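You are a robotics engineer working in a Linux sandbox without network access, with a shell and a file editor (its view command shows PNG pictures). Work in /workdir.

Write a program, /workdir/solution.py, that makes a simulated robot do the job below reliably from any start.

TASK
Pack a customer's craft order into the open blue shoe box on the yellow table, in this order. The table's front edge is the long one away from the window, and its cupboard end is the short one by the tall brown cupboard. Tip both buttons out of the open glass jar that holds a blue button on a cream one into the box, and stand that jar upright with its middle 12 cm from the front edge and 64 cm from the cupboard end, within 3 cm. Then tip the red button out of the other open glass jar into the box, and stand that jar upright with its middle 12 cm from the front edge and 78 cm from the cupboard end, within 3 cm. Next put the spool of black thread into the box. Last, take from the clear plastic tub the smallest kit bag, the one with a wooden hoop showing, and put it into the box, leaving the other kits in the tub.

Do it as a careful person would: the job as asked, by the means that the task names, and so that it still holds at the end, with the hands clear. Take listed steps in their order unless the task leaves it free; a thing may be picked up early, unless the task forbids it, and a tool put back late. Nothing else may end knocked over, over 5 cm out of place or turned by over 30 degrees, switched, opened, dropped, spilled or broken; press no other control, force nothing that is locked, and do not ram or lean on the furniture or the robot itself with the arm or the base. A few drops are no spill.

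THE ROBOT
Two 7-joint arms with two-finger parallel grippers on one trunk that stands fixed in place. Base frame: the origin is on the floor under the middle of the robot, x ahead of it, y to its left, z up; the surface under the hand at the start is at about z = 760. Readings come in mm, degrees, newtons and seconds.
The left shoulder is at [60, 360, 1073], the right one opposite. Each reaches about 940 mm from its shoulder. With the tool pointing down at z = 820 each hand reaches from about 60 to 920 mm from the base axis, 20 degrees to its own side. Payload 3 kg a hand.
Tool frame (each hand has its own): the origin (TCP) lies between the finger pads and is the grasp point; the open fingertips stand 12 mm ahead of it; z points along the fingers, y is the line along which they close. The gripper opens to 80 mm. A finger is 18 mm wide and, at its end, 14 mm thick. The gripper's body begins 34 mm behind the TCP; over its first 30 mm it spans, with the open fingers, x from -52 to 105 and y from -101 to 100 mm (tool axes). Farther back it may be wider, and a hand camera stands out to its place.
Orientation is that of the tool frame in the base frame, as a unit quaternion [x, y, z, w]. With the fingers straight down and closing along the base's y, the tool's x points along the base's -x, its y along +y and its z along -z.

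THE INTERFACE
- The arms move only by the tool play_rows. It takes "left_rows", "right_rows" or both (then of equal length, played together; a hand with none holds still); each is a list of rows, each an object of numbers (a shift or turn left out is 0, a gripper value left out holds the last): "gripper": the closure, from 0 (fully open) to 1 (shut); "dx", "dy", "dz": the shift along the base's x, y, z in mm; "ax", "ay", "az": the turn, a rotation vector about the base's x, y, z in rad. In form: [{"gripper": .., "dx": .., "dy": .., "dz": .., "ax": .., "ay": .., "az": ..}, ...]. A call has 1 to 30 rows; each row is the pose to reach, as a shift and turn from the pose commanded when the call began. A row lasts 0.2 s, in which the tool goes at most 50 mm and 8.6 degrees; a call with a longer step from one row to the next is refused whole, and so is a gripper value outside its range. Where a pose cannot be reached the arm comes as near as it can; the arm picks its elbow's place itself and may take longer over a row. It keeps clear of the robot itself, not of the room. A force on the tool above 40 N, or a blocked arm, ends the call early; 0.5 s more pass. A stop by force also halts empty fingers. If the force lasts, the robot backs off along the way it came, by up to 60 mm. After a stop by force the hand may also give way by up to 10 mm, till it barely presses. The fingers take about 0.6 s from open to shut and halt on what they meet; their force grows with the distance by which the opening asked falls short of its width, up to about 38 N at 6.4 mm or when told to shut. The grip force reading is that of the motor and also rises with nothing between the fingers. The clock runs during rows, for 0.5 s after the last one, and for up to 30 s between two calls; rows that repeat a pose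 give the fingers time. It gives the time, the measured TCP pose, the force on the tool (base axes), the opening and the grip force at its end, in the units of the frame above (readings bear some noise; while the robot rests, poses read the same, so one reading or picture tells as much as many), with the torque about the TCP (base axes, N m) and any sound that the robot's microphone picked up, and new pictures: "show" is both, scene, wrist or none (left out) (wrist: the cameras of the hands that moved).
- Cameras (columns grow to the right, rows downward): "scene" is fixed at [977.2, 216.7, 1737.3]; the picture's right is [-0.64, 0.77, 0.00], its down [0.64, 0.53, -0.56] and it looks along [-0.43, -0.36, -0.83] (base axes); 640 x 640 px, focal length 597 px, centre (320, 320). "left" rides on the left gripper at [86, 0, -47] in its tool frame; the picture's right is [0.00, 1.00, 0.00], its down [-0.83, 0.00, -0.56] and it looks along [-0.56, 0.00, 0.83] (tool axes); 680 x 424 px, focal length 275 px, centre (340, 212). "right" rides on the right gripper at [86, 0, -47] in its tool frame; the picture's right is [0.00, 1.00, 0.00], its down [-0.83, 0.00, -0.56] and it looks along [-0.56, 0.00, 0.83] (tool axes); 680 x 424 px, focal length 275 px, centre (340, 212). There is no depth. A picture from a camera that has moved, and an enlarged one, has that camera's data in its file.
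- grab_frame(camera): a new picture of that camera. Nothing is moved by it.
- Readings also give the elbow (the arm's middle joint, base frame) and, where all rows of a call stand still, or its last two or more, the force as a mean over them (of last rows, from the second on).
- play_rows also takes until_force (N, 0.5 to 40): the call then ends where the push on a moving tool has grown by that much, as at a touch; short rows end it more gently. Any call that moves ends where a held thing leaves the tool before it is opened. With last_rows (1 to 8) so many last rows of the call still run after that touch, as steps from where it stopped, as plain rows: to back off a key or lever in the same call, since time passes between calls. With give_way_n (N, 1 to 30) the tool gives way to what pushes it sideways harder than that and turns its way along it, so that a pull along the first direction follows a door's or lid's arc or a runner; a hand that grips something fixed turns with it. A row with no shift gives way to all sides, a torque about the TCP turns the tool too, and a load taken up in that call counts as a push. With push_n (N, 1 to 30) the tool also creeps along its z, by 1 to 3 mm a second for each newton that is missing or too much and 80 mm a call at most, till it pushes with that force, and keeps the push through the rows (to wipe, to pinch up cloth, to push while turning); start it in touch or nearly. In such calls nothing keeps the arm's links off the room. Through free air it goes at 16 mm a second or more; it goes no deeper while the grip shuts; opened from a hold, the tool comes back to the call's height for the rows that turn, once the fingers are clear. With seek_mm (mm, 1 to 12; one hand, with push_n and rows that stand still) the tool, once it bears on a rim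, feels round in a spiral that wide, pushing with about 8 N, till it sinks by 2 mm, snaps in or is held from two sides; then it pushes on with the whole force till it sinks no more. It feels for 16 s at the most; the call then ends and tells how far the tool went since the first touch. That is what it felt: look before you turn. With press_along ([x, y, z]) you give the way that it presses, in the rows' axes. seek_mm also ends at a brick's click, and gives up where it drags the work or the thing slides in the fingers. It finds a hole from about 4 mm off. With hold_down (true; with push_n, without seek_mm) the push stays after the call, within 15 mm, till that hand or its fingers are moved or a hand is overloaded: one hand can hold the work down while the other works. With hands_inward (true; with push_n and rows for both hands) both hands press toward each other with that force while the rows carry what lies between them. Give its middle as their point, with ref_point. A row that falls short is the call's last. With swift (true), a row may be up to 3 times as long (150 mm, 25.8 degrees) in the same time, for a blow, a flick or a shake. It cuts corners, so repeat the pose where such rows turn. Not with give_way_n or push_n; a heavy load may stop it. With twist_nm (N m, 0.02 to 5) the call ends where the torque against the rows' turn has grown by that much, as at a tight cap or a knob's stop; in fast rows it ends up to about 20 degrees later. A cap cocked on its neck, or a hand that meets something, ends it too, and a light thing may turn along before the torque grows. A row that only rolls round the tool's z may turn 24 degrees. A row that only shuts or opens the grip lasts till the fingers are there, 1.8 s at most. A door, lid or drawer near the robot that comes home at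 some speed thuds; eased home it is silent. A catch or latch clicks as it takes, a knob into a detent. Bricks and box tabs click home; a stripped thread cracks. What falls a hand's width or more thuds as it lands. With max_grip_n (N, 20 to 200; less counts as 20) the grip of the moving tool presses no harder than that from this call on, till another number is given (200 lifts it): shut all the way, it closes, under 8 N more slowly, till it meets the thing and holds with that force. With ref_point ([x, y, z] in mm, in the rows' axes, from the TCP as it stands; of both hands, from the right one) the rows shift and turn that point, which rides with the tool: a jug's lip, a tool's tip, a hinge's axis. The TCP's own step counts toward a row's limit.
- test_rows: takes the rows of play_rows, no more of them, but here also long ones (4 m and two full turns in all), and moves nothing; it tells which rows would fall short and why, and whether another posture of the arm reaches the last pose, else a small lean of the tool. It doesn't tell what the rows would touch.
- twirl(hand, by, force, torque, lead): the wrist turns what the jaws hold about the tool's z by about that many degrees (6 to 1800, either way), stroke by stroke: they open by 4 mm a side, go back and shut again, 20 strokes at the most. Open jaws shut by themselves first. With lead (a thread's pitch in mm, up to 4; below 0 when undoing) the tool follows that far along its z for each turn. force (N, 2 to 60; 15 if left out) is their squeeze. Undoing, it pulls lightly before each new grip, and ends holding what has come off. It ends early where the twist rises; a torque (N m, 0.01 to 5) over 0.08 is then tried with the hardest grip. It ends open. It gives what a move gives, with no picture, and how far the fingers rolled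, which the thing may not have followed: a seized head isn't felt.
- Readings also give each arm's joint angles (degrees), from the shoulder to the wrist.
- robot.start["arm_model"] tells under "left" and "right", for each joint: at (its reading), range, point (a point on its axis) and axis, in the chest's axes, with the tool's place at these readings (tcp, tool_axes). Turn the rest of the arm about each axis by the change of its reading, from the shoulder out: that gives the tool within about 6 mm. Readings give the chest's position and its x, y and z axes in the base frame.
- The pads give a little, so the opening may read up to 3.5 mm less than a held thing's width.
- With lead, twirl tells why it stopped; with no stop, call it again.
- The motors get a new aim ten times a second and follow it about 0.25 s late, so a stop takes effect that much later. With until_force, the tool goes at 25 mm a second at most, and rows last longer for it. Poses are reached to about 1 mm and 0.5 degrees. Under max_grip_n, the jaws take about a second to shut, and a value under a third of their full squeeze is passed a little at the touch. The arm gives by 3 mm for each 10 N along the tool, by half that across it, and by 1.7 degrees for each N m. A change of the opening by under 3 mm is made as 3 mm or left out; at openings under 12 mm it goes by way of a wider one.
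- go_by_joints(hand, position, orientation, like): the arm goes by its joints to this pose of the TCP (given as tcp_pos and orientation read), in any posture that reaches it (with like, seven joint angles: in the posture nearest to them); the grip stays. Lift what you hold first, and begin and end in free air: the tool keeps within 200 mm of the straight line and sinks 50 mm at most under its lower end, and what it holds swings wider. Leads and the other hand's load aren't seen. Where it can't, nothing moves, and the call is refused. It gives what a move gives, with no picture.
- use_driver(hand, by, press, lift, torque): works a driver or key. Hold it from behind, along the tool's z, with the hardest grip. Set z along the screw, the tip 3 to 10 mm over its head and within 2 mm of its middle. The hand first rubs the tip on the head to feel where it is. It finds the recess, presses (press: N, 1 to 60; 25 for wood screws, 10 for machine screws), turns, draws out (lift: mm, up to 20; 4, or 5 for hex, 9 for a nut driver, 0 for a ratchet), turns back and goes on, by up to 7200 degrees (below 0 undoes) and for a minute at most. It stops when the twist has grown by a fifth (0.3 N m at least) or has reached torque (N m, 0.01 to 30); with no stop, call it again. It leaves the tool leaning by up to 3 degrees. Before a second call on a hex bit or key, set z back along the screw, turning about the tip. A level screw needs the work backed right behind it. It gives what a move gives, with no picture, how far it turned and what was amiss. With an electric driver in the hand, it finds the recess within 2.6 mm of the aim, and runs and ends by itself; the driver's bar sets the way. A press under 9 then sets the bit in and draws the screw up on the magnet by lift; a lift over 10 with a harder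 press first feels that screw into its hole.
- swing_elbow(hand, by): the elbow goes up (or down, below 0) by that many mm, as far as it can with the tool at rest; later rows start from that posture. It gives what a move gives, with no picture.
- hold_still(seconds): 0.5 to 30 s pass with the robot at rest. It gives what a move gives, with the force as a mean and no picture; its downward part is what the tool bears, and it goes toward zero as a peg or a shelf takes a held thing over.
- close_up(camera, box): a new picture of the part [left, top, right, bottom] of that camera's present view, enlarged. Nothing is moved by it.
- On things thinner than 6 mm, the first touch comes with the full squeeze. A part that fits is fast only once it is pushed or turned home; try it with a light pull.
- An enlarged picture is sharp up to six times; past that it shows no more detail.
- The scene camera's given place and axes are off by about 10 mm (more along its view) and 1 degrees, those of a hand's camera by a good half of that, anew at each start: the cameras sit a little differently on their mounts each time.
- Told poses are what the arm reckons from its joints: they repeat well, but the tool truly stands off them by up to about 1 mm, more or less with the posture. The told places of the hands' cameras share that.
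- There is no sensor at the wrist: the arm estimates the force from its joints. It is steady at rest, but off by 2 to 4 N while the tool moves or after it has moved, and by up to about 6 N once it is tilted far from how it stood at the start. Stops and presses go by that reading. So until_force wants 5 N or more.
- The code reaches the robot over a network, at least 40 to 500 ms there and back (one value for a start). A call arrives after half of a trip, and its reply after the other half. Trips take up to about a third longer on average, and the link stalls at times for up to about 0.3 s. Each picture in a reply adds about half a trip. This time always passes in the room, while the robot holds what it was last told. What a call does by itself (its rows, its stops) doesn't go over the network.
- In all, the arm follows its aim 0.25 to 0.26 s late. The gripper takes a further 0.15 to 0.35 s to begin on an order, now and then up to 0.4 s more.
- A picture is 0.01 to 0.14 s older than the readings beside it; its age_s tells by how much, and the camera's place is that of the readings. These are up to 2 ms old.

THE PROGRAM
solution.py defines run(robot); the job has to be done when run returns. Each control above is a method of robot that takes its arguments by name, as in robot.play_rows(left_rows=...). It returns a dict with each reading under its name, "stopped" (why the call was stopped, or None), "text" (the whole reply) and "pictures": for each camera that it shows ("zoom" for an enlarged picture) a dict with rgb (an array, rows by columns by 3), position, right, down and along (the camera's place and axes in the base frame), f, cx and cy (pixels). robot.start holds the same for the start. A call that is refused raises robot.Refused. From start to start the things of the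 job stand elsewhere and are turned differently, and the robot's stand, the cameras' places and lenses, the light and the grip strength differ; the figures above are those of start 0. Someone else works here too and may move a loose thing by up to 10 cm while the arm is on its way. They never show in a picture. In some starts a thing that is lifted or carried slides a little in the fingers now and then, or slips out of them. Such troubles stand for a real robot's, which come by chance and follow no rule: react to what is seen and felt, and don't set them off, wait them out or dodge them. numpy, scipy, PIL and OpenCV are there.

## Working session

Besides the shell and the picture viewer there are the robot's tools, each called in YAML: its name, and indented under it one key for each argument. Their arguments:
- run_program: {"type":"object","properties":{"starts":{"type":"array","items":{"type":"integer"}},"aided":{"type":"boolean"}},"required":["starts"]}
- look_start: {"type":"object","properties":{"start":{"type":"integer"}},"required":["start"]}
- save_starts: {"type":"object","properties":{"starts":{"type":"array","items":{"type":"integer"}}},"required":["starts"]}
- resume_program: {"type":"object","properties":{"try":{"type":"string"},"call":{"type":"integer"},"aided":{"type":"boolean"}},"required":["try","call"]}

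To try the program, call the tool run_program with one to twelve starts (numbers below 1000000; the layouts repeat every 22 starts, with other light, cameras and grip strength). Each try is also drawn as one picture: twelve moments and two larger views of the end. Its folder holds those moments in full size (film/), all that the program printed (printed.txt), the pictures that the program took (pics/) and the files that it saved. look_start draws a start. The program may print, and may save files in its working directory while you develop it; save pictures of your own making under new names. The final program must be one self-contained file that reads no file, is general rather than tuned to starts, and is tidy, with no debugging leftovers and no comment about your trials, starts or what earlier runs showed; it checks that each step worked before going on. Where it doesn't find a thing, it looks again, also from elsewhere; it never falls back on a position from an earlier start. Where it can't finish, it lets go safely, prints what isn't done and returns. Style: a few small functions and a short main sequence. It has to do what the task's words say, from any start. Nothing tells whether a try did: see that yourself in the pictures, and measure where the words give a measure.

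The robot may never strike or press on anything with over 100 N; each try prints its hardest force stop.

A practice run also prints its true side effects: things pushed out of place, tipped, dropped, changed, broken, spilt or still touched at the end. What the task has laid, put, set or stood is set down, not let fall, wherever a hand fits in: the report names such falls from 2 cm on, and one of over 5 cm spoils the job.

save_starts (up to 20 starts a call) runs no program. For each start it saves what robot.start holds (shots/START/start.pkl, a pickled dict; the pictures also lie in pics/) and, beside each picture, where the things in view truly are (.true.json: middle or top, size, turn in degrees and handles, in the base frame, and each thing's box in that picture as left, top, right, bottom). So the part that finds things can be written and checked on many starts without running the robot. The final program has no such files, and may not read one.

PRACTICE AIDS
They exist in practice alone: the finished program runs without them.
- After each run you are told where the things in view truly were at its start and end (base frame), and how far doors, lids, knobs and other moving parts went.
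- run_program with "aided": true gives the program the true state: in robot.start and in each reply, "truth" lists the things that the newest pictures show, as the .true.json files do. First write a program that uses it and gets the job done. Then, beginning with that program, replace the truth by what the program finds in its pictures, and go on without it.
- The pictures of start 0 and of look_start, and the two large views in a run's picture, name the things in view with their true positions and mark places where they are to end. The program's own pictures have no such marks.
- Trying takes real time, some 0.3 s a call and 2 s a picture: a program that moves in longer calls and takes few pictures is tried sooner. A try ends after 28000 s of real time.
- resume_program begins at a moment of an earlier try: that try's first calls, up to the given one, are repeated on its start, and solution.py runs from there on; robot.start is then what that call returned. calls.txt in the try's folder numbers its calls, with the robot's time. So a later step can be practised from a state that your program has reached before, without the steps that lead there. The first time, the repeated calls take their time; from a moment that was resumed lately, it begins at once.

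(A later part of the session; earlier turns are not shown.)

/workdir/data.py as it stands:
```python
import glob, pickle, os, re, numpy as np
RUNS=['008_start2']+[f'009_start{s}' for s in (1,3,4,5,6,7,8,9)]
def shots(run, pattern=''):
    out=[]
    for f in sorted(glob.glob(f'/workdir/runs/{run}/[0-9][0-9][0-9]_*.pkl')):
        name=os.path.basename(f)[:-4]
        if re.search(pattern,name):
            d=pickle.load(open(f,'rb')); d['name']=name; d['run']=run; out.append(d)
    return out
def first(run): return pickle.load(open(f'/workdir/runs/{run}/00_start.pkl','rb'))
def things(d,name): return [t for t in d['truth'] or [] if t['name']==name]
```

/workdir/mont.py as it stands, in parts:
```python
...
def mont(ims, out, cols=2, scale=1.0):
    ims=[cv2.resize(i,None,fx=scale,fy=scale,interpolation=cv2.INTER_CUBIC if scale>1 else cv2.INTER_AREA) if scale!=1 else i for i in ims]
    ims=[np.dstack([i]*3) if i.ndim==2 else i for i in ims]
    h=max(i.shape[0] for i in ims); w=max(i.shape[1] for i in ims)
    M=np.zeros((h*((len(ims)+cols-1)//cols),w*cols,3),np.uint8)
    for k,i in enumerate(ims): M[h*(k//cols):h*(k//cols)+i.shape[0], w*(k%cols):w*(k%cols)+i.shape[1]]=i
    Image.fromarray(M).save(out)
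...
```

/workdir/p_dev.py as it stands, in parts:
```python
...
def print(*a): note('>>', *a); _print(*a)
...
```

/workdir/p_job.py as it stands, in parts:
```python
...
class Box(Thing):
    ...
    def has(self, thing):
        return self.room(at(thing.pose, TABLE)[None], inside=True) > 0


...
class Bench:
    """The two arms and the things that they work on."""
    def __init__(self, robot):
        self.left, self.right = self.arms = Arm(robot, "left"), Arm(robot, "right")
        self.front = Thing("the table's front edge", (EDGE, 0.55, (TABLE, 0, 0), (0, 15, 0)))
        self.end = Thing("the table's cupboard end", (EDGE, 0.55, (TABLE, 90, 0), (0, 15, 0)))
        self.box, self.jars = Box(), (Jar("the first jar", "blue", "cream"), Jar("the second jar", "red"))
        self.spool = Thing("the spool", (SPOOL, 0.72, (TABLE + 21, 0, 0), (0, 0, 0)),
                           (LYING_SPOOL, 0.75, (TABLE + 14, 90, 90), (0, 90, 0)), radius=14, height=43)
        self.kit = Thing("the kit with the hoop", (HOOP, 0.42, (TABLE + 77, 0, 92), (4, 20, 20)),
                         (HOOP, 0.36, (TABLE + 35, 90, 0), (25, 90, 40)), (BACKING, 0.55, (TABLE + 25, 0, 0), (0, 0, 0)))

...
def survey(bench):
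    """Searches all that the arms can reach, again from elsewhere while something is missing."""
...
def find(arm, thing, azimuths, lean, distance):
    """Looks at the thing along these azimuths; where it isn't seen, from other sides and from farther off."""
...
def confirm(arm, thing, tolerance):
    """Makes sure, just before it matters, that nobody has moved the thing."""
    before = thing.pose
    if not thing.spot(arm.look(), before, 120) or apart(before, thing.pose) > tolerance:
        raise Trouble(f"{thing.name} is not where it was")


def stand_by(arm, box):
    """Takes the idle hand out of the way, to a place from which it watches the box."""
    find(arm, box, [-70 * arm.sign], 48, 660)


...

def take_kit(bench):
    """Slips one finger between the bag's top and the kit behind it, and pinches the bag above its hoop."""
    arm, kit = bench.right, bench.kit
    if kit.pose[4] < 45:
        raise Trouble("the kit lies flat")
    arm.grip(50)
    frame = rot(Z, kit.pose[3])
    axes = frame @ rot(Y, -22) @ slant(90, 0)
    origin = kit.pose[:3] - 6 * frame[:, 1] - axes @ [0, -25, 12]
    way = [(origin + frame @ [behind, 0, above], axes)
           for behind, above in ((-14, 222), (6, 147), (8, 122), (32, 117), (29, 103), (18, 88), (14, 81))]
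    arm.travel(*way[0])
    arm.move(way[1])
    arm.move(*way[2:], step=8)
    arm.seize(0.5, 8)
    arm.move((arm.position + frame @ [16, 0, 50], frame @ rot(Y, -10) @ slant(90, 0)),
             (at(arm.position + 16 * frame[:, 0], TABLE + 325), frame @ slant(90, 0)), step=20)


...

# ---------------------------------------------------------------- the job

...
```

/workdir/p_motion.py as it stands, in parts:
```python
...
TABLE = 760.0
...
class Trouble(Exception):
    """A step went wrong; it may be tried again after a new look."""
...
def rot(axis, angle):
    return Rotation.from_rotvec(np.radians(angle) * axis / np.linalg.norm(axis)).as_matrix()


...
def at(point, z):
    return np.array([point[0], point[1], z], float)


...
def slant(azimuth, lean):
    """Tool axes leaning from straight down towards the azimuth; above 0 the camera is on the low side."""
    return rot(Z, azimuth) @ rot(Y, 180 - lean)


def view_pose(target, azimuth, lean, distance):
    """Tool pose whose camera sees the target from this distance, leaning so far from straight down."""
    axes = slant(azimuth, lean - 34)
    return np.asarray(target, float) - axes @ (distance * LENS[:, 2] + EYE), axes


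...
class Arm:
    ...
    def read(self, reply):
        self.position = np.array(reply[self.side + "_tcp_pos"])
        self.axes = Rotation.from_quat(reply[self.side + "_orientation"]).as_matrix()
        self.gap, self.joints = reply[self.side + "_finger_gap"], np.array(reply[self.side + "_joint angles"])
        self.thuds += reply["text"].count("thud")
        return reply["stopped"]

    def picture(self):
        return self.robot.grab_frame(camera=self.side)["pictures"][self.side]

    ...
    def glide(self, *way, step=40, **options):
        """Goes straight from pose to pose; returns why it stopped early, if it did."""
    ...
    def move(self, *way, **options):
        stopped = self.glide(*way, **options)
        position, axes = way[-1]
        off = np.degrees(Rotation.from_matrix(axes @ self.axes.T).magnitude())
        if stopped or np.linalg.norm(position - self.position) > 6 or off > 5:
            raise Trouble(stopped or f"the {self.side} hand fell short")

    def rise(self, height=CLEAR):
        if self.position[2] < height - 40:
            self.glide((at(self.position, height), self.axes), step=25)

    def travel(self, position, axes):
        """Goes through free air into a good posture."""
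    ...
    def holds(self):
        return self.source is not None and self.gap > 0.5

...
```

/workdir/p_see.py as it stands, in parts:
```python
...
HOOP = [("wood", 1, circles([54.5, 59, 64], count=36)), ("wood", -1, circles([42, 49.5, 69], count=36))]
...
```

```bash
cd /workdir && cat e10.py e11.py e12.py t6.py dv2.py
```

```text
def run(robot):
    bench = Bench(robot); survey(bench); arm, L = bench.right, bench.left
    def shot(): robot.close_up(camera='left', box=[255, 127, 425, 297])
    try:
        L.travel(*view_pose(bench.kit.pose[:3] + [20, -10, 100], -82, 80, 360))
    except Trouble as e: print(e)
    find(arm, bench.kit, [-35, 20], 55, 280)
    seize = arm.seize
    def seize2(*a): shot(); seize(*a); shot()
    arm.seize = seize2
    try:
        take_kit(bench); shot()
        stand_by(L, bench.box)
        grip = arm.grip
        def grip2(g): arm.picture(); grip(g); arm.picture()
        arm.grip = grip2
        lay_kit(bench); arm.picture()
    except Trouble as e: print(e)
    for az in (-20, 20):
        arm.travel(*view_pose(bench.kit.pose[:3], az, 15, 380)); arm.look()
def run(robot):
    bench = Bench(robot); arm = bench.right
    p, A = arm.position, arm.axes
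    along = A[:, 1]; aside = np.cross(along, Z)
    A2 = rot(along, -2 if (rot(along, -2) @ A)[2, 0] > A[2, 0] else 2) @ A
    low = at(p, TABLE + 22) - 2 * aside + 3 * along
    print(arm.glide((low, A2), step=6, until_force=8)); arm.picture()
    arm.grip(80); arm.picture()
    arm.move((at(low, TABLE + 70), A2), step=15); arm.picture()
    arm.move((at(low, TABLE + 140), A2), step=15); arm.picture()
def run(robot):
    bench = Bench(robot); survey(bench); arm, L, kit = bench.right, bench.left, bench.kit
    def shot(): robot.close_up(camera='left', box=[255, 127, 425, 297])
    try:
        L.travel(*view_pose(kit.pose[:3] + [5, -10, 70], -88, 84, 360))
    except Trouble as e: print(e)
    find(arm, kit, [-35, 20], 55, 280); shot()
    k = int(abs(robot.start['left_tcp_pos'][0] * 10)) % 4
    depth, drag = [(103, 35), (97, 35), (103, 50), (97, 50)][k]
    print(depth, drag)
    kit.rests = [(HOOP, 0.42, (TABLE + 77, 0, 85), (8, 20, 25))]
    arm.grip(20)
    frame = rot(Z, kit.pose[3]); axes = frame @ slant(0, 0)
    way = [(kit.pose[:3] + frame @ [b, -6, a + 12], axes) for b, a in ((21, 190), (21, 125), (21, depth), (21 - drag, depth), (21 - drag, 135), (-20, 190))]
    arm.travel(*way[0]); arm.move(way[1]); arm.move(way[2], step=8); shot()
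    arm.move(way[3], step=8); shot()
    arm.move(*way[4:], step=10); shot()
    find(arm, kit, [-35, 20], 55, 280); shot()
from dv2 import *
import sys
ims=[]
for r in sys.argv[1:]:
    S=[d for d in shots(r) if 'scan' not in d['name'] and 'find' not in d['name']]
    f=lambda im: cv2.resize(im,(220,220),interpolation=cv2.INTER_AREA)
    c=(slice(60,424),slice(158,522))
    def z(d):
        im=d['pic']['rgb'][::-1,::-1]; h=len(im); return f(im[int(h*.25):int(h*.95),int(h*.45):int(h*1.15)] if im.shape[1]>1.2*h else im[int(h*.3):,int(h*.3):])
    d=S[3]; v=view(d); t=things(d,'dream catcher kit')[0]; u=v.pixels(np.array(t['centre'])).round().astype(int)
    hang=cv2.copyMakeBorder(v.rgb,100,100,100,100,cv2.BORDER_CONSTANT)[u[1]+20:u[1]+180,u[0]+20:u[0]+180][::-1,::-1]
    ims+=[z(S[0]),z(S[1]),f(hang)]+[f(S[k]['pic']['rgb'][c]) for k in (4,5,6,7)]
mont(ims,'v/a.png',7,1)
from data import *
exec(open('/workdir/p_motion.py').read()+open('/workdir/p_see.py').read()+open('/workdir/p_job.py').read())
import time
from mont import mont
def runs(prefix): return sorted(os.path.basename(r) for r in glob.glob(f'/workdir/runs/{prefix}_*'))
def view(d):
    if 'scan' in d['name']:
        later=[x for x in shots(d['run'],'find') if x['cam']==d['cam']][0]; return View(d['pic'],later['mount'],later['balance'])
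    return View(d['pic'],d['mount'],d['balance'])
def near(d,name,p):
    T=[np.array(t['centre']) for t in things(d,name)]
    return min(T,key=lambda c:apart(c,p)) if T else np.full(3,np.nan)
def draw(v,model,pose):
    im=v.rgb.copy(); R=Rotation.from_euler('ZY',pose[3:],degrees=True).as_matrix()
    for cue,w,P in model[:1]:
        for u in v.pixels(P@R.T+pose[:3]):
            if abs(u).max()<2000: cv2.circle(im,tuple(int(x) for x in u.round()),1,(0,255,0),-1)
    return im
```

```bash
cd /workdir && cp p_job.py p_job_026.py && python - <<'EOF'
s=open('p_job.py').read()
a=s.index('def take_kit(bench):'); b=s.index('# ---------------------------------------------------------------- the job')
new='''def find_kit(arm, kit):
    find(arm, kit, [-35, 20], 55, 280)


def tip_kit(arm, kit):
    """Draws the bag's top edge forward with the fingertips, so that a finger fits in behind it."""
    frame = rot(Z, kit.pose[3])
    way = [(kit.pose[:3] + frame @ [behind, -6, above], frame @ slant(0, 0))
           for behind, above in ((21, 202), (21, 137), (21, 110), (-29, 110), (-29, 147), (-20, 202))]
    arm.grip(20)
    arm.travel(*way[0])
    arm.move(way[1])
    arm.move(*way[2:5], step=8)
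    arm.move(way[5])


def take_kit(arm, kit):
    """Pinches the bag above its hoop, with the hand leaning away from the other kits."""
    if kit.pose[4] > 87:
        tip_kit(arm, kit)
        find_kit(arm, kit)
    if not 45 < kit.pose[4] <= 87:
        raise Trouble("the kit does not stand free")
    frame = rot(Z, kit.pose[3])

    def pose(behind, above, lean):
        return kit.pose[:3] + frame @ [behind, -6, above], frame @ rot(Y, -lean) @ slant(90, 0)

    top = 5 - 90 * np.cos(np.radians(kit.pose[4]))
    arm.grip(60)
    arm.travel(*pose(top - 40, 220, 20))
    arm.move(pose(top - 18, 145, 20))
    arm.move(pose(top, 90, 20), step=10)
    arm.seize(0.5, 8)
    arm.move(pose(8, 140, 12), pose(10, TABLE + 325 - kit.pose[2], 0), step=20)


def lay_kit(bench):
    """Stands the bag at one end of the box, lowers it onto its face and lets go with its top on the floor."""
    arm, box = bench.right, bench.box

    def pose(along, height, lean, trail):
        frame = rot(Z, box.pose[3])
        return at(box.pose, TABLE + height) + frame @ [along, -0.4 * lean, 0], frame @ rot(Y, trail) @ slant(-90, -lean)

    arm.rise(TABLE + 325)
    arm.move(pose(-55, 325, 0, 22), step=20)
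    confirm(bench.left, box, 15)
    arc = [pose(147 * np.sin(angle) - 140, 17 + 147 * np.cos(angle), 10.4 * angle, 21 * (1.35 - angle))
           for angle in np.linspace(0.3, 1.35, 7)]
    arm.move(pose(-65, 260, 0, 22), pose(-95, 185, 0, 22), *arc, step=20)
    arm.glide(pose(5, 22, 16, 0), step=6, until_force=8)
    arm.grip(80)
    arm.move(pose(5, 140, 16, 0), step=15)
    bench.kit.pose = np.r_[pose(-80, 20, 0, 0)[0], box.pose[3], 0]


def pack_kit(bench):
    arm, box, kit = bench.right, bench.box, bench.kit
    stand_by(bench.left, box)
    if not arm.holds():
        find_kit(arm, kit)
        if box.has(kit):
            return
        take_kit(arm, kit)
    lay_kit(bench)
    find(arm, kit, [-20, 20], 15, 380)
    if not box.has(kit):
        raise Trouble("the kit is not in the box")


'''
s=s[:a]+new+s[b:]
s=s.replace("(HOOP, 0.42, (TABLE + 77, 0, 92), (4, 20, 20))","(HOOP, 0.42, (TABLE + 76, 0, 87), (5, 20, 20))")
open('p_job.py','w').write(s)
EOF
cat > e10.py <<'EOF'
def run(robot):
    bench = Bench(robot); survey(bench); arm, L = bench.right, bench.left
    def shot(): robot.close_up(camera='left', box=[255, 127, 425, 297])
    try:
        L.travel(*view_pose(bench.kit.pose[:3] + [0, -10, 90], -86, 82, 360))
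    except Trouble as e: print(e)
    find_kit(arm, bench.kit)
    seize = arm.seize
    def seize2(*a): shot(); seize(*a); shot()
    arm.seize = seize2
    try:
        take_kit(arm, bench.kit)
        stand_by(L, bench.box)
        grip = arm.grip
        def grip2(g): arm.picture(); grip(g); arm.picture()
        arm.grip = grip2
        lay_kit(bench); arm.picture()
        find(arm, bench.kit, [-20, 20], 15, 380); print(bench.box.has(bench.kit))
    except Trouble as e: print(e)
EOF
cat p_motion.py p_see.py p_job.py e10.py p_dev.py > solution.py; cat data.py mont.py
```

```text
import glob, pickle, os, re, numpy as np
RUNS=['008_start2']+[f'009_start{s}' for s in (1,3,4,5,6,7,8,9)]
def shots(run, pattern=''):
    out=[]
    for f in sorted(glob.glob(f'/workdir/runs/{run}/[0-9][0-9][0-9]_*.pkl')):
        name=os.path.basename(f)[:-4]
        if re.search(pattern,name):
            d=pickle.load(open(f,'rb')); d['name']=name; d['run']=run; out.append(d)
    return out
def first(run): return pickle.load(open(f'/workdir/runs/{run}/00_start.pkl','rb'))
def things(d,name): return [t for t in d['truth'] or [] if t['name']==name]
import sys, pickle, numpy as np, cv2
from PIL import Image
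def load(p):
    if p.endswith('.pkl'): return pickle.load(open(p,'rb'))['pic']['rgb']
    return np.array(Image.open(p).convert('RGB'))
def mont(ims, out, cols=2, scale=1.0):
    ims=[cv2.resize(i,None,fx=scale,fy=scale,interpolation=cv2.INTER_CUBIC if scale>1 else cv2.INTER_AREA) if scale!=1 else i for i in ims]
    ims=[np.dstack([i]*3) if i.ndim==2 else i for i in ims]
    h=max(i.shape[0] for i in ims); w=max(i.shape[1] for i in ims)
    M=np.zeros((h*((len(ims)+cols-1)//cols),w*cols,3),np.uint8)
    for k,i in enumerate(ims): M[h*(k//cols):h*(k//cols)+i.shape[0], w*(k%cols):w*(k%cols)+i.shape[1]]=i
    Image.fromarray(M).save(out)
if __name__=='__main__':
    mont([load(p) for p in sys.argv[4:]], sys.argv[1], int(sys.argv[2]), float(sys.argv[3]))
```

run_program:
  starts: [0,3,7,11,12,17]
  aided: true

```text
start 0: the program ran to its end; ended at 105 s after 54 calls; force stops 0; side effects: none; picture: runs/027_start0/film.png
truly, at the start (base frame, mm): tall jam jar middle [650.0, 120.0, 804.0], turned -90.0 degrees; shoe box middle [542.0, -140.0, 818.0], turned 83.0 degrees; coat button middle [650.0, 120.0, 771.0], turned -90.0 degrees; yellow table top [550.0, 320.0, 760.0], turned -90.0 degrees; tall jam jar middle [690.0, 250.0, 804.0], turned -90.0 degrees; coat button middle [690.0, 250.0, 766.0], turned -90.0 degrees; thread spool middle [771.0, 38.0, 781.0], turned -11.0 degrees; stock shoe box top [542.0, -140.0, 764.0], turned 83.0 degrees; dream catcher kit middle [759.0, -414.0, 860.0], turned -90.0 degrees
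truly, at the end (base frame, mm): tall jam jar middle [650.0, 120.0, 804.0], turned -90.0 degrees; shoe box middle [542.0, -140.0, 818.0], turned 83.0 degrees; coat button middle [650.0, 120.0, 771.0], turned -90.0 degrees; yellow table top [550.0, 320.0, 760.0], turned -90.0 degrees; tall jam jar middle [690.0, 250.0, 804.0], turned -90.0 degrees; coat button middle [690.0, 250.0, 766.0], turned -90.0 degrees; thread spool middle [771.0, 38.0, 781.0], turned -11.0 degrees; stock shoe box top [542.0, -140.0, 764.0], turned 83.0 degrees; dream catcher kit middle [540.0, -186.0, 775.0]; colouring kit middle [813.0, -383.0, 891.0], turned -91.0 degrees; scratch art kit middle [783.0, -418.0, 867.0], turned -91.0 degrees; navy fabric pack middle [763.0, -168.0, 773.0], turned -85.0 degrees; lolly stick kit middle [829.0, -420.0, 871.0], turned -89.0 degrees; clear plastic tub middle [783.0, -417.0, 809.0], turned -90.0 degrees
True

start 3: the program ran to its end; ended at 108 s after 54 calls; force stops 0; side effects: kit dream catcher was dropped, not set down; dream catcher kit was let fall 6 cm into its place; picture: runs/027_start3/film.png
truly, at the start (base frame, mm): tall jam jar middle [650.0, 120.0, 804.0], turned -90.0 degrees; shoe box middle [548.0, -211.0, 818.0], turned 90.0 degrees; coat button middle [650.0, 120.0, 771.0], turned -90.0 degrees; yellow table top [550.0, 320.0, 760.0], turned -90.0 degrees; tall jam jar middle [690.0, 250.0, 804.0], turned -90.0 degrees; coat button middle [690.0, 250.0, 766.0], turned -90.0 degrees; thread spool middle [712.0, 50.0, 781.0], turned 129.0 degrees; stock shoe box top [548.0, -211.0, 764.0], turned 90.0 degrees; dream catcher kit middle [759.0, -414.0, 860.0], turned -90.0 degrees
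truly, at the end (base frame, mm): tall jam jar middle [650.0, 120.0, 804.0], turned -90.0 degrees; shoe box middle [548.0, -211.0, 818.0], turned 90.0 degrees; coat button middle [650.0, 120.0, 771.0], turned -90.0 degrees; coat button middle [650.0, 120.0, 766.0], turned -90.0 degrees; yellow table top [550.0, 320.0, 760.0], turned -90.0 degrees; tall jam jar middle [690.0, 250.0, 804.0], turned -90.0 degrees; coat button middle [690.0, 250.0, 766.0], turned -90.0 degrees; thread spool middle [712.0, 50.0, 781.0], turned 129.0 degrees; stock shoe box top [548.0, -211.0, 764.0], turned 90.0 degrees; dream catcher kit middle [558.0, -141.0, 779.0]; scratch art kit middle [784.0, -418.0, 867.0], turned -91.0 degrees; colouring kit middle [813.0, -383.0, 891.0], turned -91.0 degrees; lolly stick kit middle [830.0, -420.0, 871.0], turned -89.0 degrees; clear plastic tub middle [783.0, -417.0, 809.0], turned -90.0 degrees; navy fabric pack middle [763.0, -168.0, 773.0], turned -85.0 degrees
True

start 7: the program ran to its end; ended at 112 s after 54 calls; force stops 0; side effects: kit dream catcher was dropped, not set down; dream catcher kit was let fall 7 cm into its place; picture: runs/027_start7/film.png
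truly, at the start (base frame, mm): tall jam jar middle [600.0, 220.0, 804.0], turned -90.0 degrees; shoe box middle [490.0, -38.0, 818.0], turned 92.0 degrees; coat button middle [600.0, 220.0, 771.0], turned -90.0 degrees; yellow table top [500.0, 420.0, 760.0], turned -90.0 degrees; tall jam jar middle [640.0, 350.0, 804.0], turned -90.0 degrees; coat button middle [640.0, 350.0, 766.0], turned -90.0 degrees; thread spool middle [687.0, 171.0, 781.0], turned 102.0 degrees; stock shoe box top [490.0, -38.0, 764.0], turned 92.0 degrees; dream catcher kit middle [709.0, -314.0, 860.0], turned -90.0 degrees
truly, at the end (base frame, mm): tall jam jar middle [600.0, 220.0, 804.0], turned -90.0 degrees; shoe box middle [490.0, -38.0, 818.0], turned 92.0 degrees; coat button middle [600.0, 220.0, 771.0], turned -90.0 degrees; yellow table top [500.0, 420.0, 760.0], turned -90.0 degrees; tall jam jar middle [640.0, 350.0, 804.0], turned -90.0 degrees; coat button middle [640.0, 350.0, 766.0], turned -90.0 degrees; thread spool middle [687.0, 171.0, 781.0], turned 102.0 degrees; stock shoe box top [490.0, -38.0, 764.0], turned 92.0 degrees; dream catcher kit middle [494.0, 39.0, 784.0]; colouring kit middle [763.0, -283.0, 891.0], turned -91.0 degrees; scratch art kit middle [733.0, -318.0, 867.0], turned -91.0 degrees; navy fabric pack middle [713.0, -68.0, 773.0], turned -85.0 degrees; lolly stick kit middle [780.0, -320.0, 871.0], turned -89.0 degrees; clear plastic tub middle [733.0, -317.0, 809.0], turned -90.0 degrees
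truly, parts that move: left stock cupboard door turns from 0 (shut) to 92 (open) degrees: 0 at the start, 0 to 0 on the way, 0 at the end
True

start 11: the program ran to its end; ended at 117 s after 54 calls; force stops 0; side effects: none; picture: runs/027_start11/film.png
truly, at the start (base frame, mm): tall jam jar middle [650.0, 220.0, 804.0], turned -90.0 degrees; shoe box middle [510.0, -88.0, 818.0], turned -113.0 degrees; coat button middle [650.0, 220.0, 771.0], turned -90.0 degrees; yellow table top [550.0, 420.0, 760.0], turned -90.0 degrees; tall jam jar middle [690.0, 350.0, 804.0], turned -90.0 degrees; coat button middle [690.0, 350.0, 766.0], turned -90.0 degrees; thread spool middle [758.0, 154.0, 781.0], turned -95.0 degrees; stock shoe box top [510.0, -88.0, 764.0], turned -113.0 degrees; dream catcher kit middle [759.0, -314.0, 860.0], turned -90.0 degrees
truly, at the end (base frame, mm): tall jam jar middle [650.0, 220.0, 804.0], turned -90.0 degrees; shoe box middle [510.0, -88.0, 818.0], turned -113.0 degrees; coat button middle [650.0, 220.0, 771.0], turned -90.0 degrees; yellow table top [550.0, 420.0, 760.0], turned -90.0 degrees; tall jam jar middle [690.0, 350.0, 804.0], turned -90.0 degrees; coat button middle [690.0, 350.0, 766.0], turned -90.0 degrees; thread spool middle [758.0, 154.0, 781.0], turned -95.0 degrees; stock shoe box top [510.0, -88.0, 764.0], turned -113.0 degrees; dream catcher kit middle [489.0, -119.0, 775.0]; scratch art kit middle [784.0, -318.0, 867.0], turned -91.0 degrees; colouring kit middle [813.0, -283.0, 891.0], turned -91.0 degrees; navy fabric pack middle [763.0, -68.0, 773.0], turned -85.0 degrees
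truly, parts that move: left stock cupboard door turns from 0 (shut) to 92 (open) degrees: 0 at the start, 0 to 0 on the way, 0 at the end
True

start 12: the program ran to its end; ended at 106 s after 54 calls; force stops 0; side effects: none; picture: runs/027_start12/film.png
truly, at the start (base frame, mm): tall jam jar middle [650.0, 120.0, 804.0], turned -90.0 degrees; shoe box middle [530.0, -158.0, 818.0], turned 92.0 degrees; coat button middle [650.0, 120.0, 771.0], turned -90.0 degrees; coat button middle [650.0, 120.0, 766.0], turned -90.0 degrees; yellow table top [550.0, 320.0, 760.0], turned -90.0 degrees; tall jam jar middle [690.0, 250.0, 804.0], turned -90.0 degrees; coat button middle [690.0, 250.0, 766.0], turned -90.0 degrees; thread spool middle [717.0, 49.0, 781.0], turned 163.0 degrees; stock shoe box top [530.0, -158.0, 764.0], turned 92.0 degrees; dream catcher kit middle [759.0, -414.0, 860.0], turned -90.0 degrees; colouring kit middle [813.0, -384.0, 891.0], turned -91.0 degrees; navy fabric pack middle [763.0, -168.0, 773.0], turned -85.0 degrees; scratch art kit middle [783.0, -418.0, 867.0], turned -91.0 degrees; lolly stick kit middle [829.0, -420.0, 871.0], turned -89.0 degrees; handwritten price card middle [959.0, -453.0, 1021.0], turned -90.0 degrees
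truly, at the end (base frame, mm): tall jam jar middle [650.0, 120.0, 804.0], turned -90.0 degrees; shoe box middle [530.0, -158.0, 818.0], turned 92.0 degrees; coat button middle [650.0, 120.0, 771.0], turned -90.0 degrees; yellow table top [550.0, 320.0, 760.0], turned -90.0 degrees; tall jam jar middle [690.0, 250.0, 804.0], turned -90.0 degrees; coat button middle [690.0, 250.0, 766.0], turned -90.0 degrees; thread spool middle [717.0, 49.0, 781.0], turned 163.0 degrees; stock shoe box top [530.0, -158.0, 764.0], turned 92.0 degrees; dream catcher kit middle [539.0, -190.0, 775.0]; colouring kit middle [813.0, -383.0, 891.0], turned -91.0 degrees; scratch art kit middle [783.0, -418.0, 867.0], turned -91.0 degrees; navy fabric pack middle [763.0, -168.0, 773.0], turned -85.0 degrees; lolly stick kit middle [829.0, -420.0, 871.0], turned -89.0 degrees; clear plastic tub middle [783.0, -417.0, 809.0], turned -90.0 degrees
True

start 17: the program ran to its end; ended at 124 s after 62 calls; force stops 0; side effects: kit dream catcher is still touched; picture: runs/027_start17/film.png
truly, at the start (base frame, mm): tall jam jar middle [650.0, 220.0, 804.0], turned -90.0 degrees; shoe box middle [530.0, -80.0, 818.0], turned -90.0 degrees; coat button middle [650.0, 220.0, 771.0], turned -90.0 degrees; yellow table top [550.0, 420.0, 760.0], turned -90.0 degrees; tall jam jar middle [690.0, 350.0, 804.0], turned -90.0 degrees; coat button middle [690.0, 350.0, 766.0], turned -90.0 degrees; thread spool middle [699.0, 51.0, 781.0], turned -148.0 degrees; stock shoe box top [530.0, -80.0, 764.0], turned -90.0 degrees; dream catcher kit middle [759.0, -314.0, 860.0], turned -90.0 degrees
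truly, at the end (base frame, mm): tall jam jar middle [650.0, 220.0, 804.0], turned -90.0 degrees; shoe box middle [530.0, -80.0, 818.0], turned -90.0 degrees; coat button middle [650.0, 220.0, 771.0], turned -90.0 degrees; coat button middle [650.0, 220.0, 766.0], turned -90.0 degrees; yellow table top [550.0, 420.0, 760.0], turned -90.0 degrees; tall jam jar middle [690.0, 350.0, 804.0], turned -90.0 degrees; coat button middle [690.0, 350.0, 766.0], turned -90.0 degrees; thread spool middle [699.0, 51.0, 781.0], turned -148.0 degrees; stock shoe box top [530.0, -80.0, 764.0], turned -90.0 degrees; dream catcher kit middle [490.0, -196.0, 1057.0]; colouring kit middle [813.0, -283.0, 891.0], turned -91.0 degrees; scratch art kit middle [784.0, -318.0, 867.0], turned -91.0 degrees; navy fabric pack middle [763.0, -68.0, 773.0], turned -85.0 degrees; lolly stick kit middle [830.0, -320.0, 871.0], turned -89.0 degrees; clear plastic tub middle [783.0, -316.0, 809.0], turned -90.0 degrees
truly, parts that move: left stock cupboard door turns from 0 (shut) to 92 (open) degrees: 0 at the start, 0 to 0 on the way, 0 at the end
True
```

```bash
cd /workdir && for s in 3 7 17; do echo == $s; sed -n '/find_kit/,$p' runs/027_start$s/log.txt | grep -v 'go_b' | cut -c1-170 | sed 's/ q=\[[^]]*\]//' ; done; python t6.py 027_start0 027_start3 027_start7 027_start11 027_start12 027_start17
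```

```text
== 3
#19 find_kit-find look right
#21 find_kit-find look right
    SPOT the kit with the hoop [754,-400,837,0,94] s=0.67 err=[-5,14]
    SPOT the kit with the hoop [775,-404,815,61,16] s=0.27 err=[16,10]
    SPOT the kit with the hoop [846,-385,785,0,0] s=0.15 err=[87,29]
#22 take_kit-tip_kit play r t=59.5 p=[633,-448,980] Fz=-0.1 gap=20.5/0.1 
#24 take_kit-tip_kit play r t=62.8 p=[775,-407,974] Fz=-0.1 gap=20.5/0.1 
#25 take_kit-tip_kit play r t=66.6 p=[725,-406,985] Fz=-0.8 gap=20.5/0.0 
#26 take_kit-tip_kit play r t=67.6 p=[734,-406,1039] Fz=-0.5 gap=20.5/0.0 
#28 find_kit-find look right kit[736,-409,859]
#30 find_kit-find look right
    SPOT the kit with the hoop [736,-400,835,1,80] s=0.55 err=[0,9]
    SPOT the kit with the hoop [777,-399,816,86,-27] s=0.28 err=[18,15]
    SPOT the kit with the hoop [830,-382,785,0,0] s=0.09 err=[71,32]
#31 run-take_kit play r t=75.5 p=[629,-446,984] Fz=-0.6 gap=60.5/0.1 
#33 run-take_kit play r t=78.6 p=[707,-407,980] Fz=-1.1 gap=60.5/0.2 
#34 run-take_kit play r t=80.3 p=[726,-407,924] Fz=0.2 gap=60.5/0.1 
#35 seize2-shot look left
#36 seize2-seize play r t=82.1 p=[726,-407,924] Fz=-0.3 gap=2.0/31.2 
#37 seize2-shot look left kit[737,-413,863]
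#38 run-take_kit play r t=84.6 p=[745,-406,1085] Fz=-1.0 gap=2.2/31.2 
#40 stand_by-find look left kit[745,-398,1024]
    SPOT the box [551,-212,876,91,0] s=0.72 err=[3,-1] dyaw=1.2
#41 run-lay_kit play r t=91.8 p=[552,-267,1086] Fz=-1.2 gap=2.0/31.2 
#42 lay_kit-confirm look left kit[567,-278,1028]
    SPOT the box [550,-211,876,90,0] s=0.73 err=[2,0] dyaw=0.3
#43 run-lay_kit play r t=97.3 p=[555,-207,809] Fz=0.1 gap=2.2/30.7 
#44 run-lay_kit play r t=99.2 p=[558,-206,788] Fz=4.0 gap=2.6/31.0 stopped in row 5 (right hand): the force on the tool changed by as much as was a
#45 lay_kit-grip2 look right kit[555,-249,781]
#46 lay_kit-grip2 play r t=101.2 p=[558,-206,788] Fz=-1.4 gap=80.1/0.1 
#47 lay_kit-grip2 look right kit[553,-244,779]
#48 run-lay_kit play r t=103.5 p=[554,-206,898] Fz=-2.1 gap=80.1/0.0 
#49 run-run look right kit[549,-202,835]
#50 find-rise play r t=105.1 p=[554,-206,985] Fz=-1.0 gap=80.1/0.1 
#52 run-find look right kit[558,-141,779]
#54 run-find look right
    SPOT the kit with the hoop [581,-199,833,-12,98] s=0.22 err=[32,3]
    SPOT the kit with the hoop [520,-184,781,51,0] s=0.30 err=[-29,18]
    SPOT the kit with the hoop [566,-183,785,0,0] s=0.99 err=[17,19]
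>> True
== 7
#19 find_kit-find look right
#21 find_kit-find look right
    SPOT the kit with the hoop [703,-301,837,-2,95] s=0.73 err=[-6,13]
    SPOT the kit with the hoop [729,-308,807,56,19] s=0.30 err=[20,6]
    SPOT the kit with the hoop [800,-288,785,0,0] s=0.17 err=[91,26]
#22 take_kit-tip_kit play r t=60.5 p=[579,-346,983] Fz=-0.4 gap=19.8/0.0 
#24 take_kit-tip_kit play r t=64.1 p=[724,-308,974] Fz=-0.9 gap=19.8/0.1 
#25 take_kit-tip_kit play r t=67.9 p=[673,-306,984] Fz=0.0 gap=19.8/0.0 
#26 take_kit-tip_kit play r t=69.0 p=[683,-307,1039] Fz=-1.3 gap=19.8/0.1 
#28 find_kit-find look right kit[686,-309,859]
#30 find_kit-find look right
    SPOT the kit with the hoop [686,-301,835,0,80] s=0.65 err=[0,8]
    SPOT the kit with the hoop [727,-300,815,78,-27] s=0.30 err=[18,14]
    SPOT the kit with the hoop [791,-281,785,0,0] s=0.10 err=[82,33]
#31 run-take_kit play r t=77.6 p=[578,-346,984] Fz=-1.0 gap=59.6/0.1 
#33 run-take_kit play r t=80.8 p=[658,-308,981] Fz=0.1 gap=59.6/0.1 
#34 run-take_kit play r t=82.6 p=[677,-307,924] Fz=0.3 gap=59.6/0.0 
#35 seize2-shot look left
#36 seize2-seize play r t=84.5 p=[677,-307,924] Fz=0.4 gap=1.8/24.2 
#37 seize2-shot look left kit[687,-306,862]
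#38 run-take_kit play r t=87.2 p=[695,-307,1086] Fz=-0.1 gap=2.0/24.0 
#40 stand_by-find look left kit[697,-318,1026]
    SPOT the box [492,-41,876,92,0] s=0.77 err=[2,-3] dyaw=-0.2
#41 run-lay_kit play r t=94.4 p=[494,-96,1085] Fz=-1.9 gap=1.8/24.1 
#42 lay_kit-confirm look left kit[476,-109,1030]
    SPOT the box [492,-40,876,92,0] s=0.76 err=[2,-2] dyaw=-0.4
#43 run-lay_kit play r t=100.0 p=[498,-36,810] Fz=2.2 gap=2.0/24.2 
#44 run-lay_kit play r t=102.1 p=[499,-36,788] Fz=5.3 gap=1.8/23.8 stopped in row 5 (right hand): the force on the tool changed by as much as wa
#45 lay_kit-grip2 look right kit[481,-71,800]
#46 lay_kit-grip2 play r t=104.2 p=[499,-36,788] Fz=1.1 gap=80.1/0.1 
#47 lay_kit-grip2 look right kit[480,-75,782]
#48 run-lay_kit play r t=106.7 p=[497,-34,898] Fz=-0.6 gap=80.1/0.0 
#49 run-run look right kit[484,-42,828]
#50 find-rise play r t=108.5 p=[497,-35,985] Fz=-0.4 gap=80.1/0.0 
#52 run-find look right button[600,220,766] kit[494,39,784]
#54 run-find look right
    SPOT the kit with the hoop [519,-19,831,-13,98] s=0.21 err=[35,23]
    SPOT the kit with the hoop [501,10,793,173,-6] s=0.24 err=[7,-29]
    SPOT the kit with the hoop [506,-3,785,0,0] s=0.98 err=[12,-42]
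>> True
== 17
#19 find_kit-find look right
#21 find_kit-find look right
    SPOT the kit with the hoop [752,-301,837,-1,94] s=0.73 err=[-7,13]
    SPOT the kit with the hoop [773,-305,813,53,19] s=0.30 err=[14,9]
    SPOT the kit with the hoop [846,-288,785,0,0] s=0.12 err=[87,26]
#22 take_kit-tip_kit play r t=60.3 p=[628,-347,984] Fz=0.5 gap=20.2/0.0 
#24 take_kit-tip_kit play r t=63.9 p=[772,-308,976] Fz=1.8 gap=20.2/0.1 
#25 take_kit-tip_kit play r t=67.8 p=[723,-307,983] Fz=-0.4 gap=20.2/0.1 
#26 take_kit-tip_kit play r t=68.9 p=[733,-307,1039] Fz=-0.6 gap=20.2/0.0 
#28 find_kit-find look right kit[736,-308,859]
#30 find_kit-find look right
    SPOT the kit with the hoop [735,-301,835,1,80] s=0.61 err=[-1,7]
    SPOT the kit with the hoop [778,-296,808,58,-4] s=0.25 err=[19,18]
    SPOT the kit with the hoop [831,-282,785,0,0] s=0.10 err=[72,32]
#31 run-take_kit play r t=77.5 p=[628,-347,984] Fz=0.0 gap=60.2/0.1 
#33 run-take_kit play r t=80.9 p=[706,-307,980] Fz=0.0 gap=60.2/0.0 
#34 run-take_kit play r t=82.9 p=[724,-308,925] Fz=-0.2 gap=60.2/0.1 
#35 seize2-shot look left
#36 seize2-seize play r t=84.9 p=[724,-308,924] Fz=0.9 gap=1.8/21.3 
#37 seize2-shot look left kit[736,-309,859]
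#38 run-take_kit play r t=87.8 p=[744,-308,1085] Fz=0.7 gap=1.8/20.6 
#40 stand_by-find look left kit[745,-299,1019]
    SPOT the box [531,-81,876,90,0] s=0.84 err=[1,-1] dyaw=0.2
#41 run-lay_kit play r t=95.0 p=[532,-136,1085] Fz=-0.1 gap=1.6/21.3 
#42 lay_kit-confirm look left kit[533,-153,1022]
    SPOT the box [533,-80,876,91,0] s=0.82 err=[3,0] dyaw=1.2
#43 run-lay_kit play r t=100.8 p=[539,-76,809] Fz=1.4 gap=1.8/20.9 
#44 run-lay_kit play r t=102.6 p=[539,-74,784] Fz=4.4 gap=1.8/21.3 
#45 lay_kit-grip2 look right kit[531,-126,779]
#46 lay_kit-grip2 play r t=105.5 p=[539,-75,785] Fz=-0.8 gap=80.0/0.0 
#47 lay_kit-grip2 look right kit[529,-130,776]
#48 run-lay_kit play r t=108.1 p=[539,-74,897] Fz=-0.8 gap=80.0/0.1 
#49 run-run look right kit[530,-115,879]
#50 find-rise play r t=109.9 p=[540,-74,985] Fz=-0.6 gap=80.0/0.0 
#52 run-find look right kit[478,-179,1057]
#54 run-find look right kit[505,-213,1062]
    SPOT the kit with the hoop [452,-143,837,-15,68] s=0.15 err=[-26,36]
    SPOT the kit with the hoop [466,-153,787,153,39] s=0.14 err=[-12,26]
    SPOT the kit with the hoop [469,-270,785,0,0] s=0.43 err=[-36,-57]
#56 run-find look right kit[442,-123,1241]
#58 run-find look right kit[441,-192,1239]
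    SPOT the kit with the hoop [664,-89,837,3,82] s=0.17 err=[134,26]
    SPOT the kit with the hoop [727,-95,786,81,-29] s=0.13 err=[197,20]
    SPOT the kit with the hoop [346,-269,785,0,0] s=0.32 err=[-95,-77]
#60 run-find look right kit[477,-159,1056]
#62 run-find look right kit[490,-196,1057]
    SPOT the kit with the hoop [482,-122,834,19,88] s=0.17 err=[5,37]
    SPOT the kit with the hoop [601,-114,819,10,18] s=0.15 err=[71,1]
    SPOT the kit with the hoop [456,-186,785,0,0] s=0.61 err=[15,6]
>> TrueTraceback (most recent call last):
  File "/workdir/t6.py", line 12, in <module>
    ims+=[z(S[0]),z(S[1]),f(hang)]+[f(S[k]['pic']['rgb'][c]) for k in (4,5,6,7)]
                                      ~^^^
IndexError: list index out of range
```

View /workdir/v/a.png

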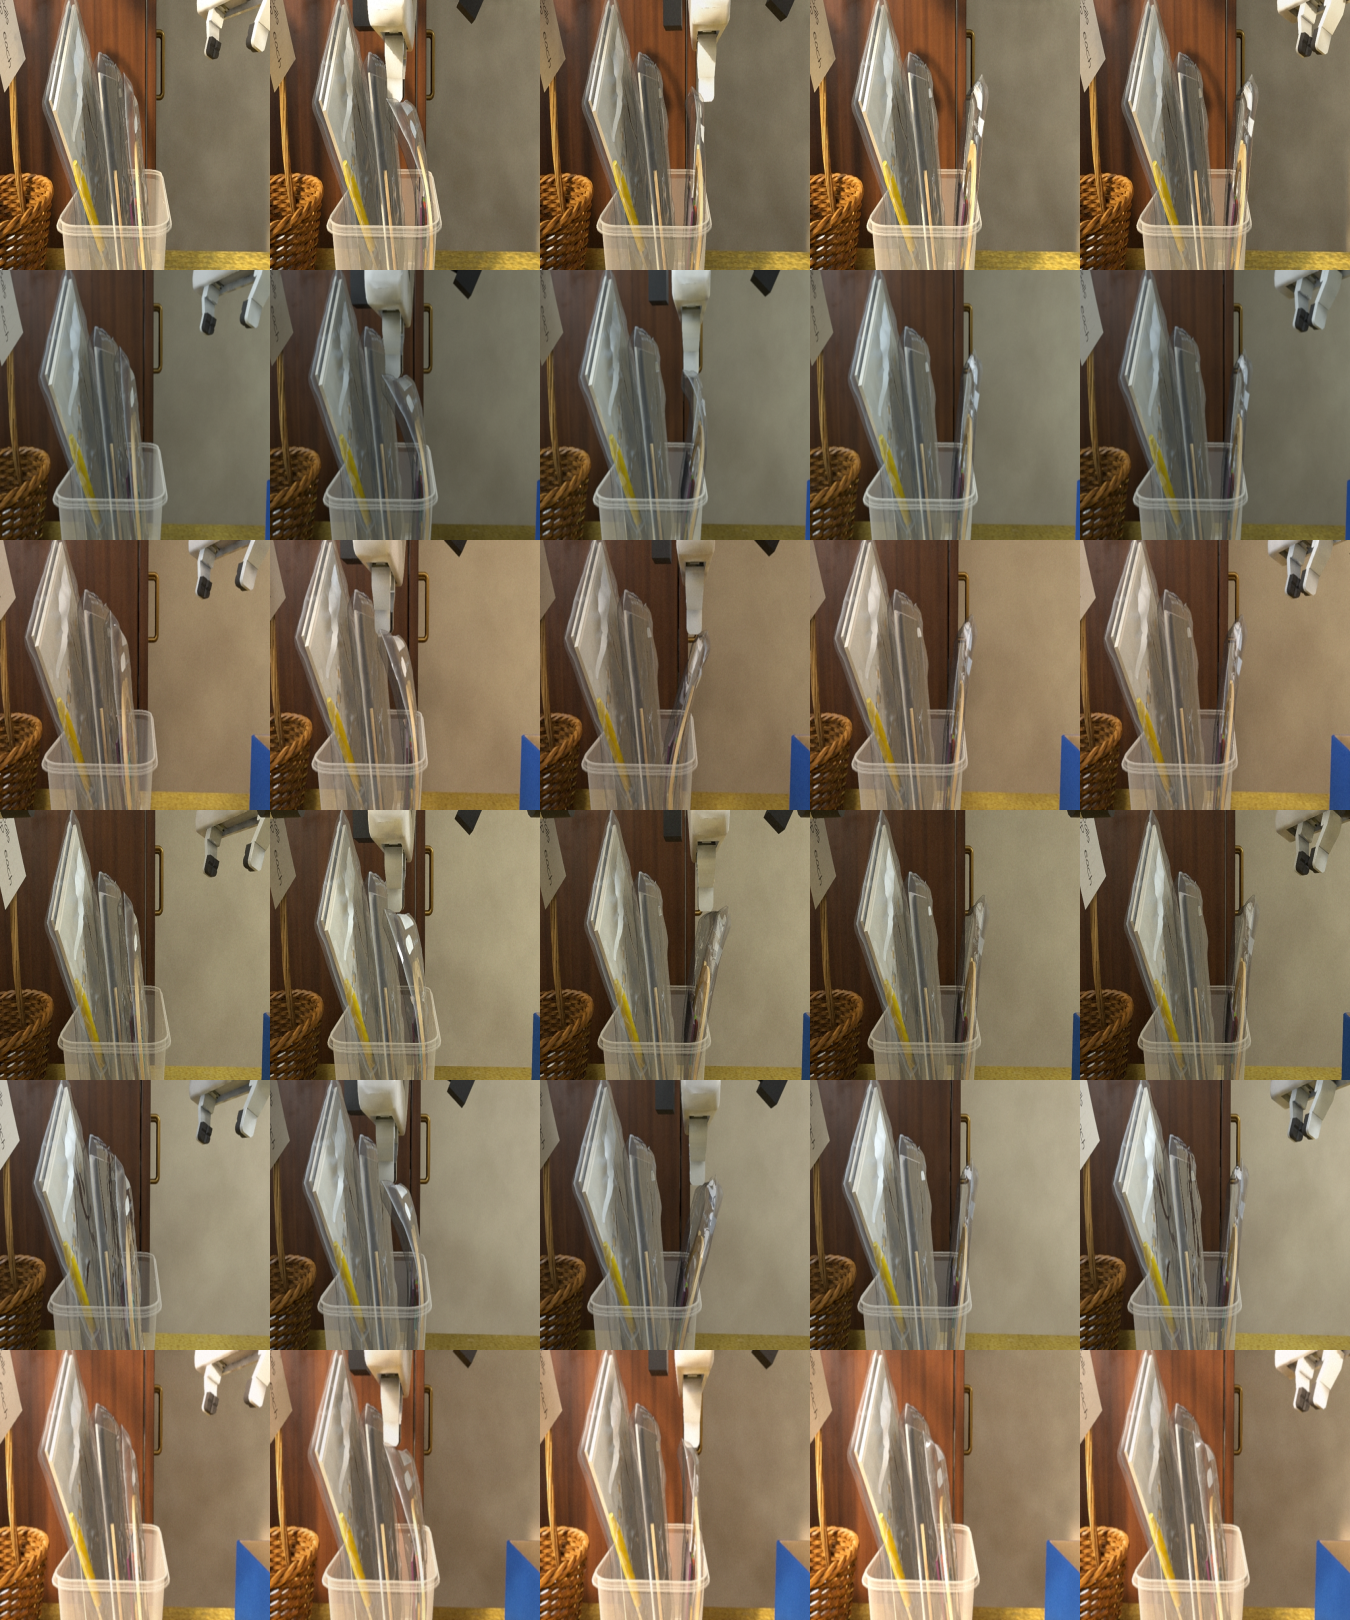

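```bash
cd /workdir && cat > t7.py <<'EOF'
from dv2 import *
import sys
ims=[]
for r in sys.argv[1:]:
    S=shots(r,'grip2|run-run')
    c=(slice(100,424),slice(130,550))
    ims+=[d['pic']['rgb'][c] for d in S[:3]]
mont(ims,'v/a.png',3,1)
EOF
python t7.py 027_start0 027_start3 027_start7 027_start17
```

```text
(no output)
```

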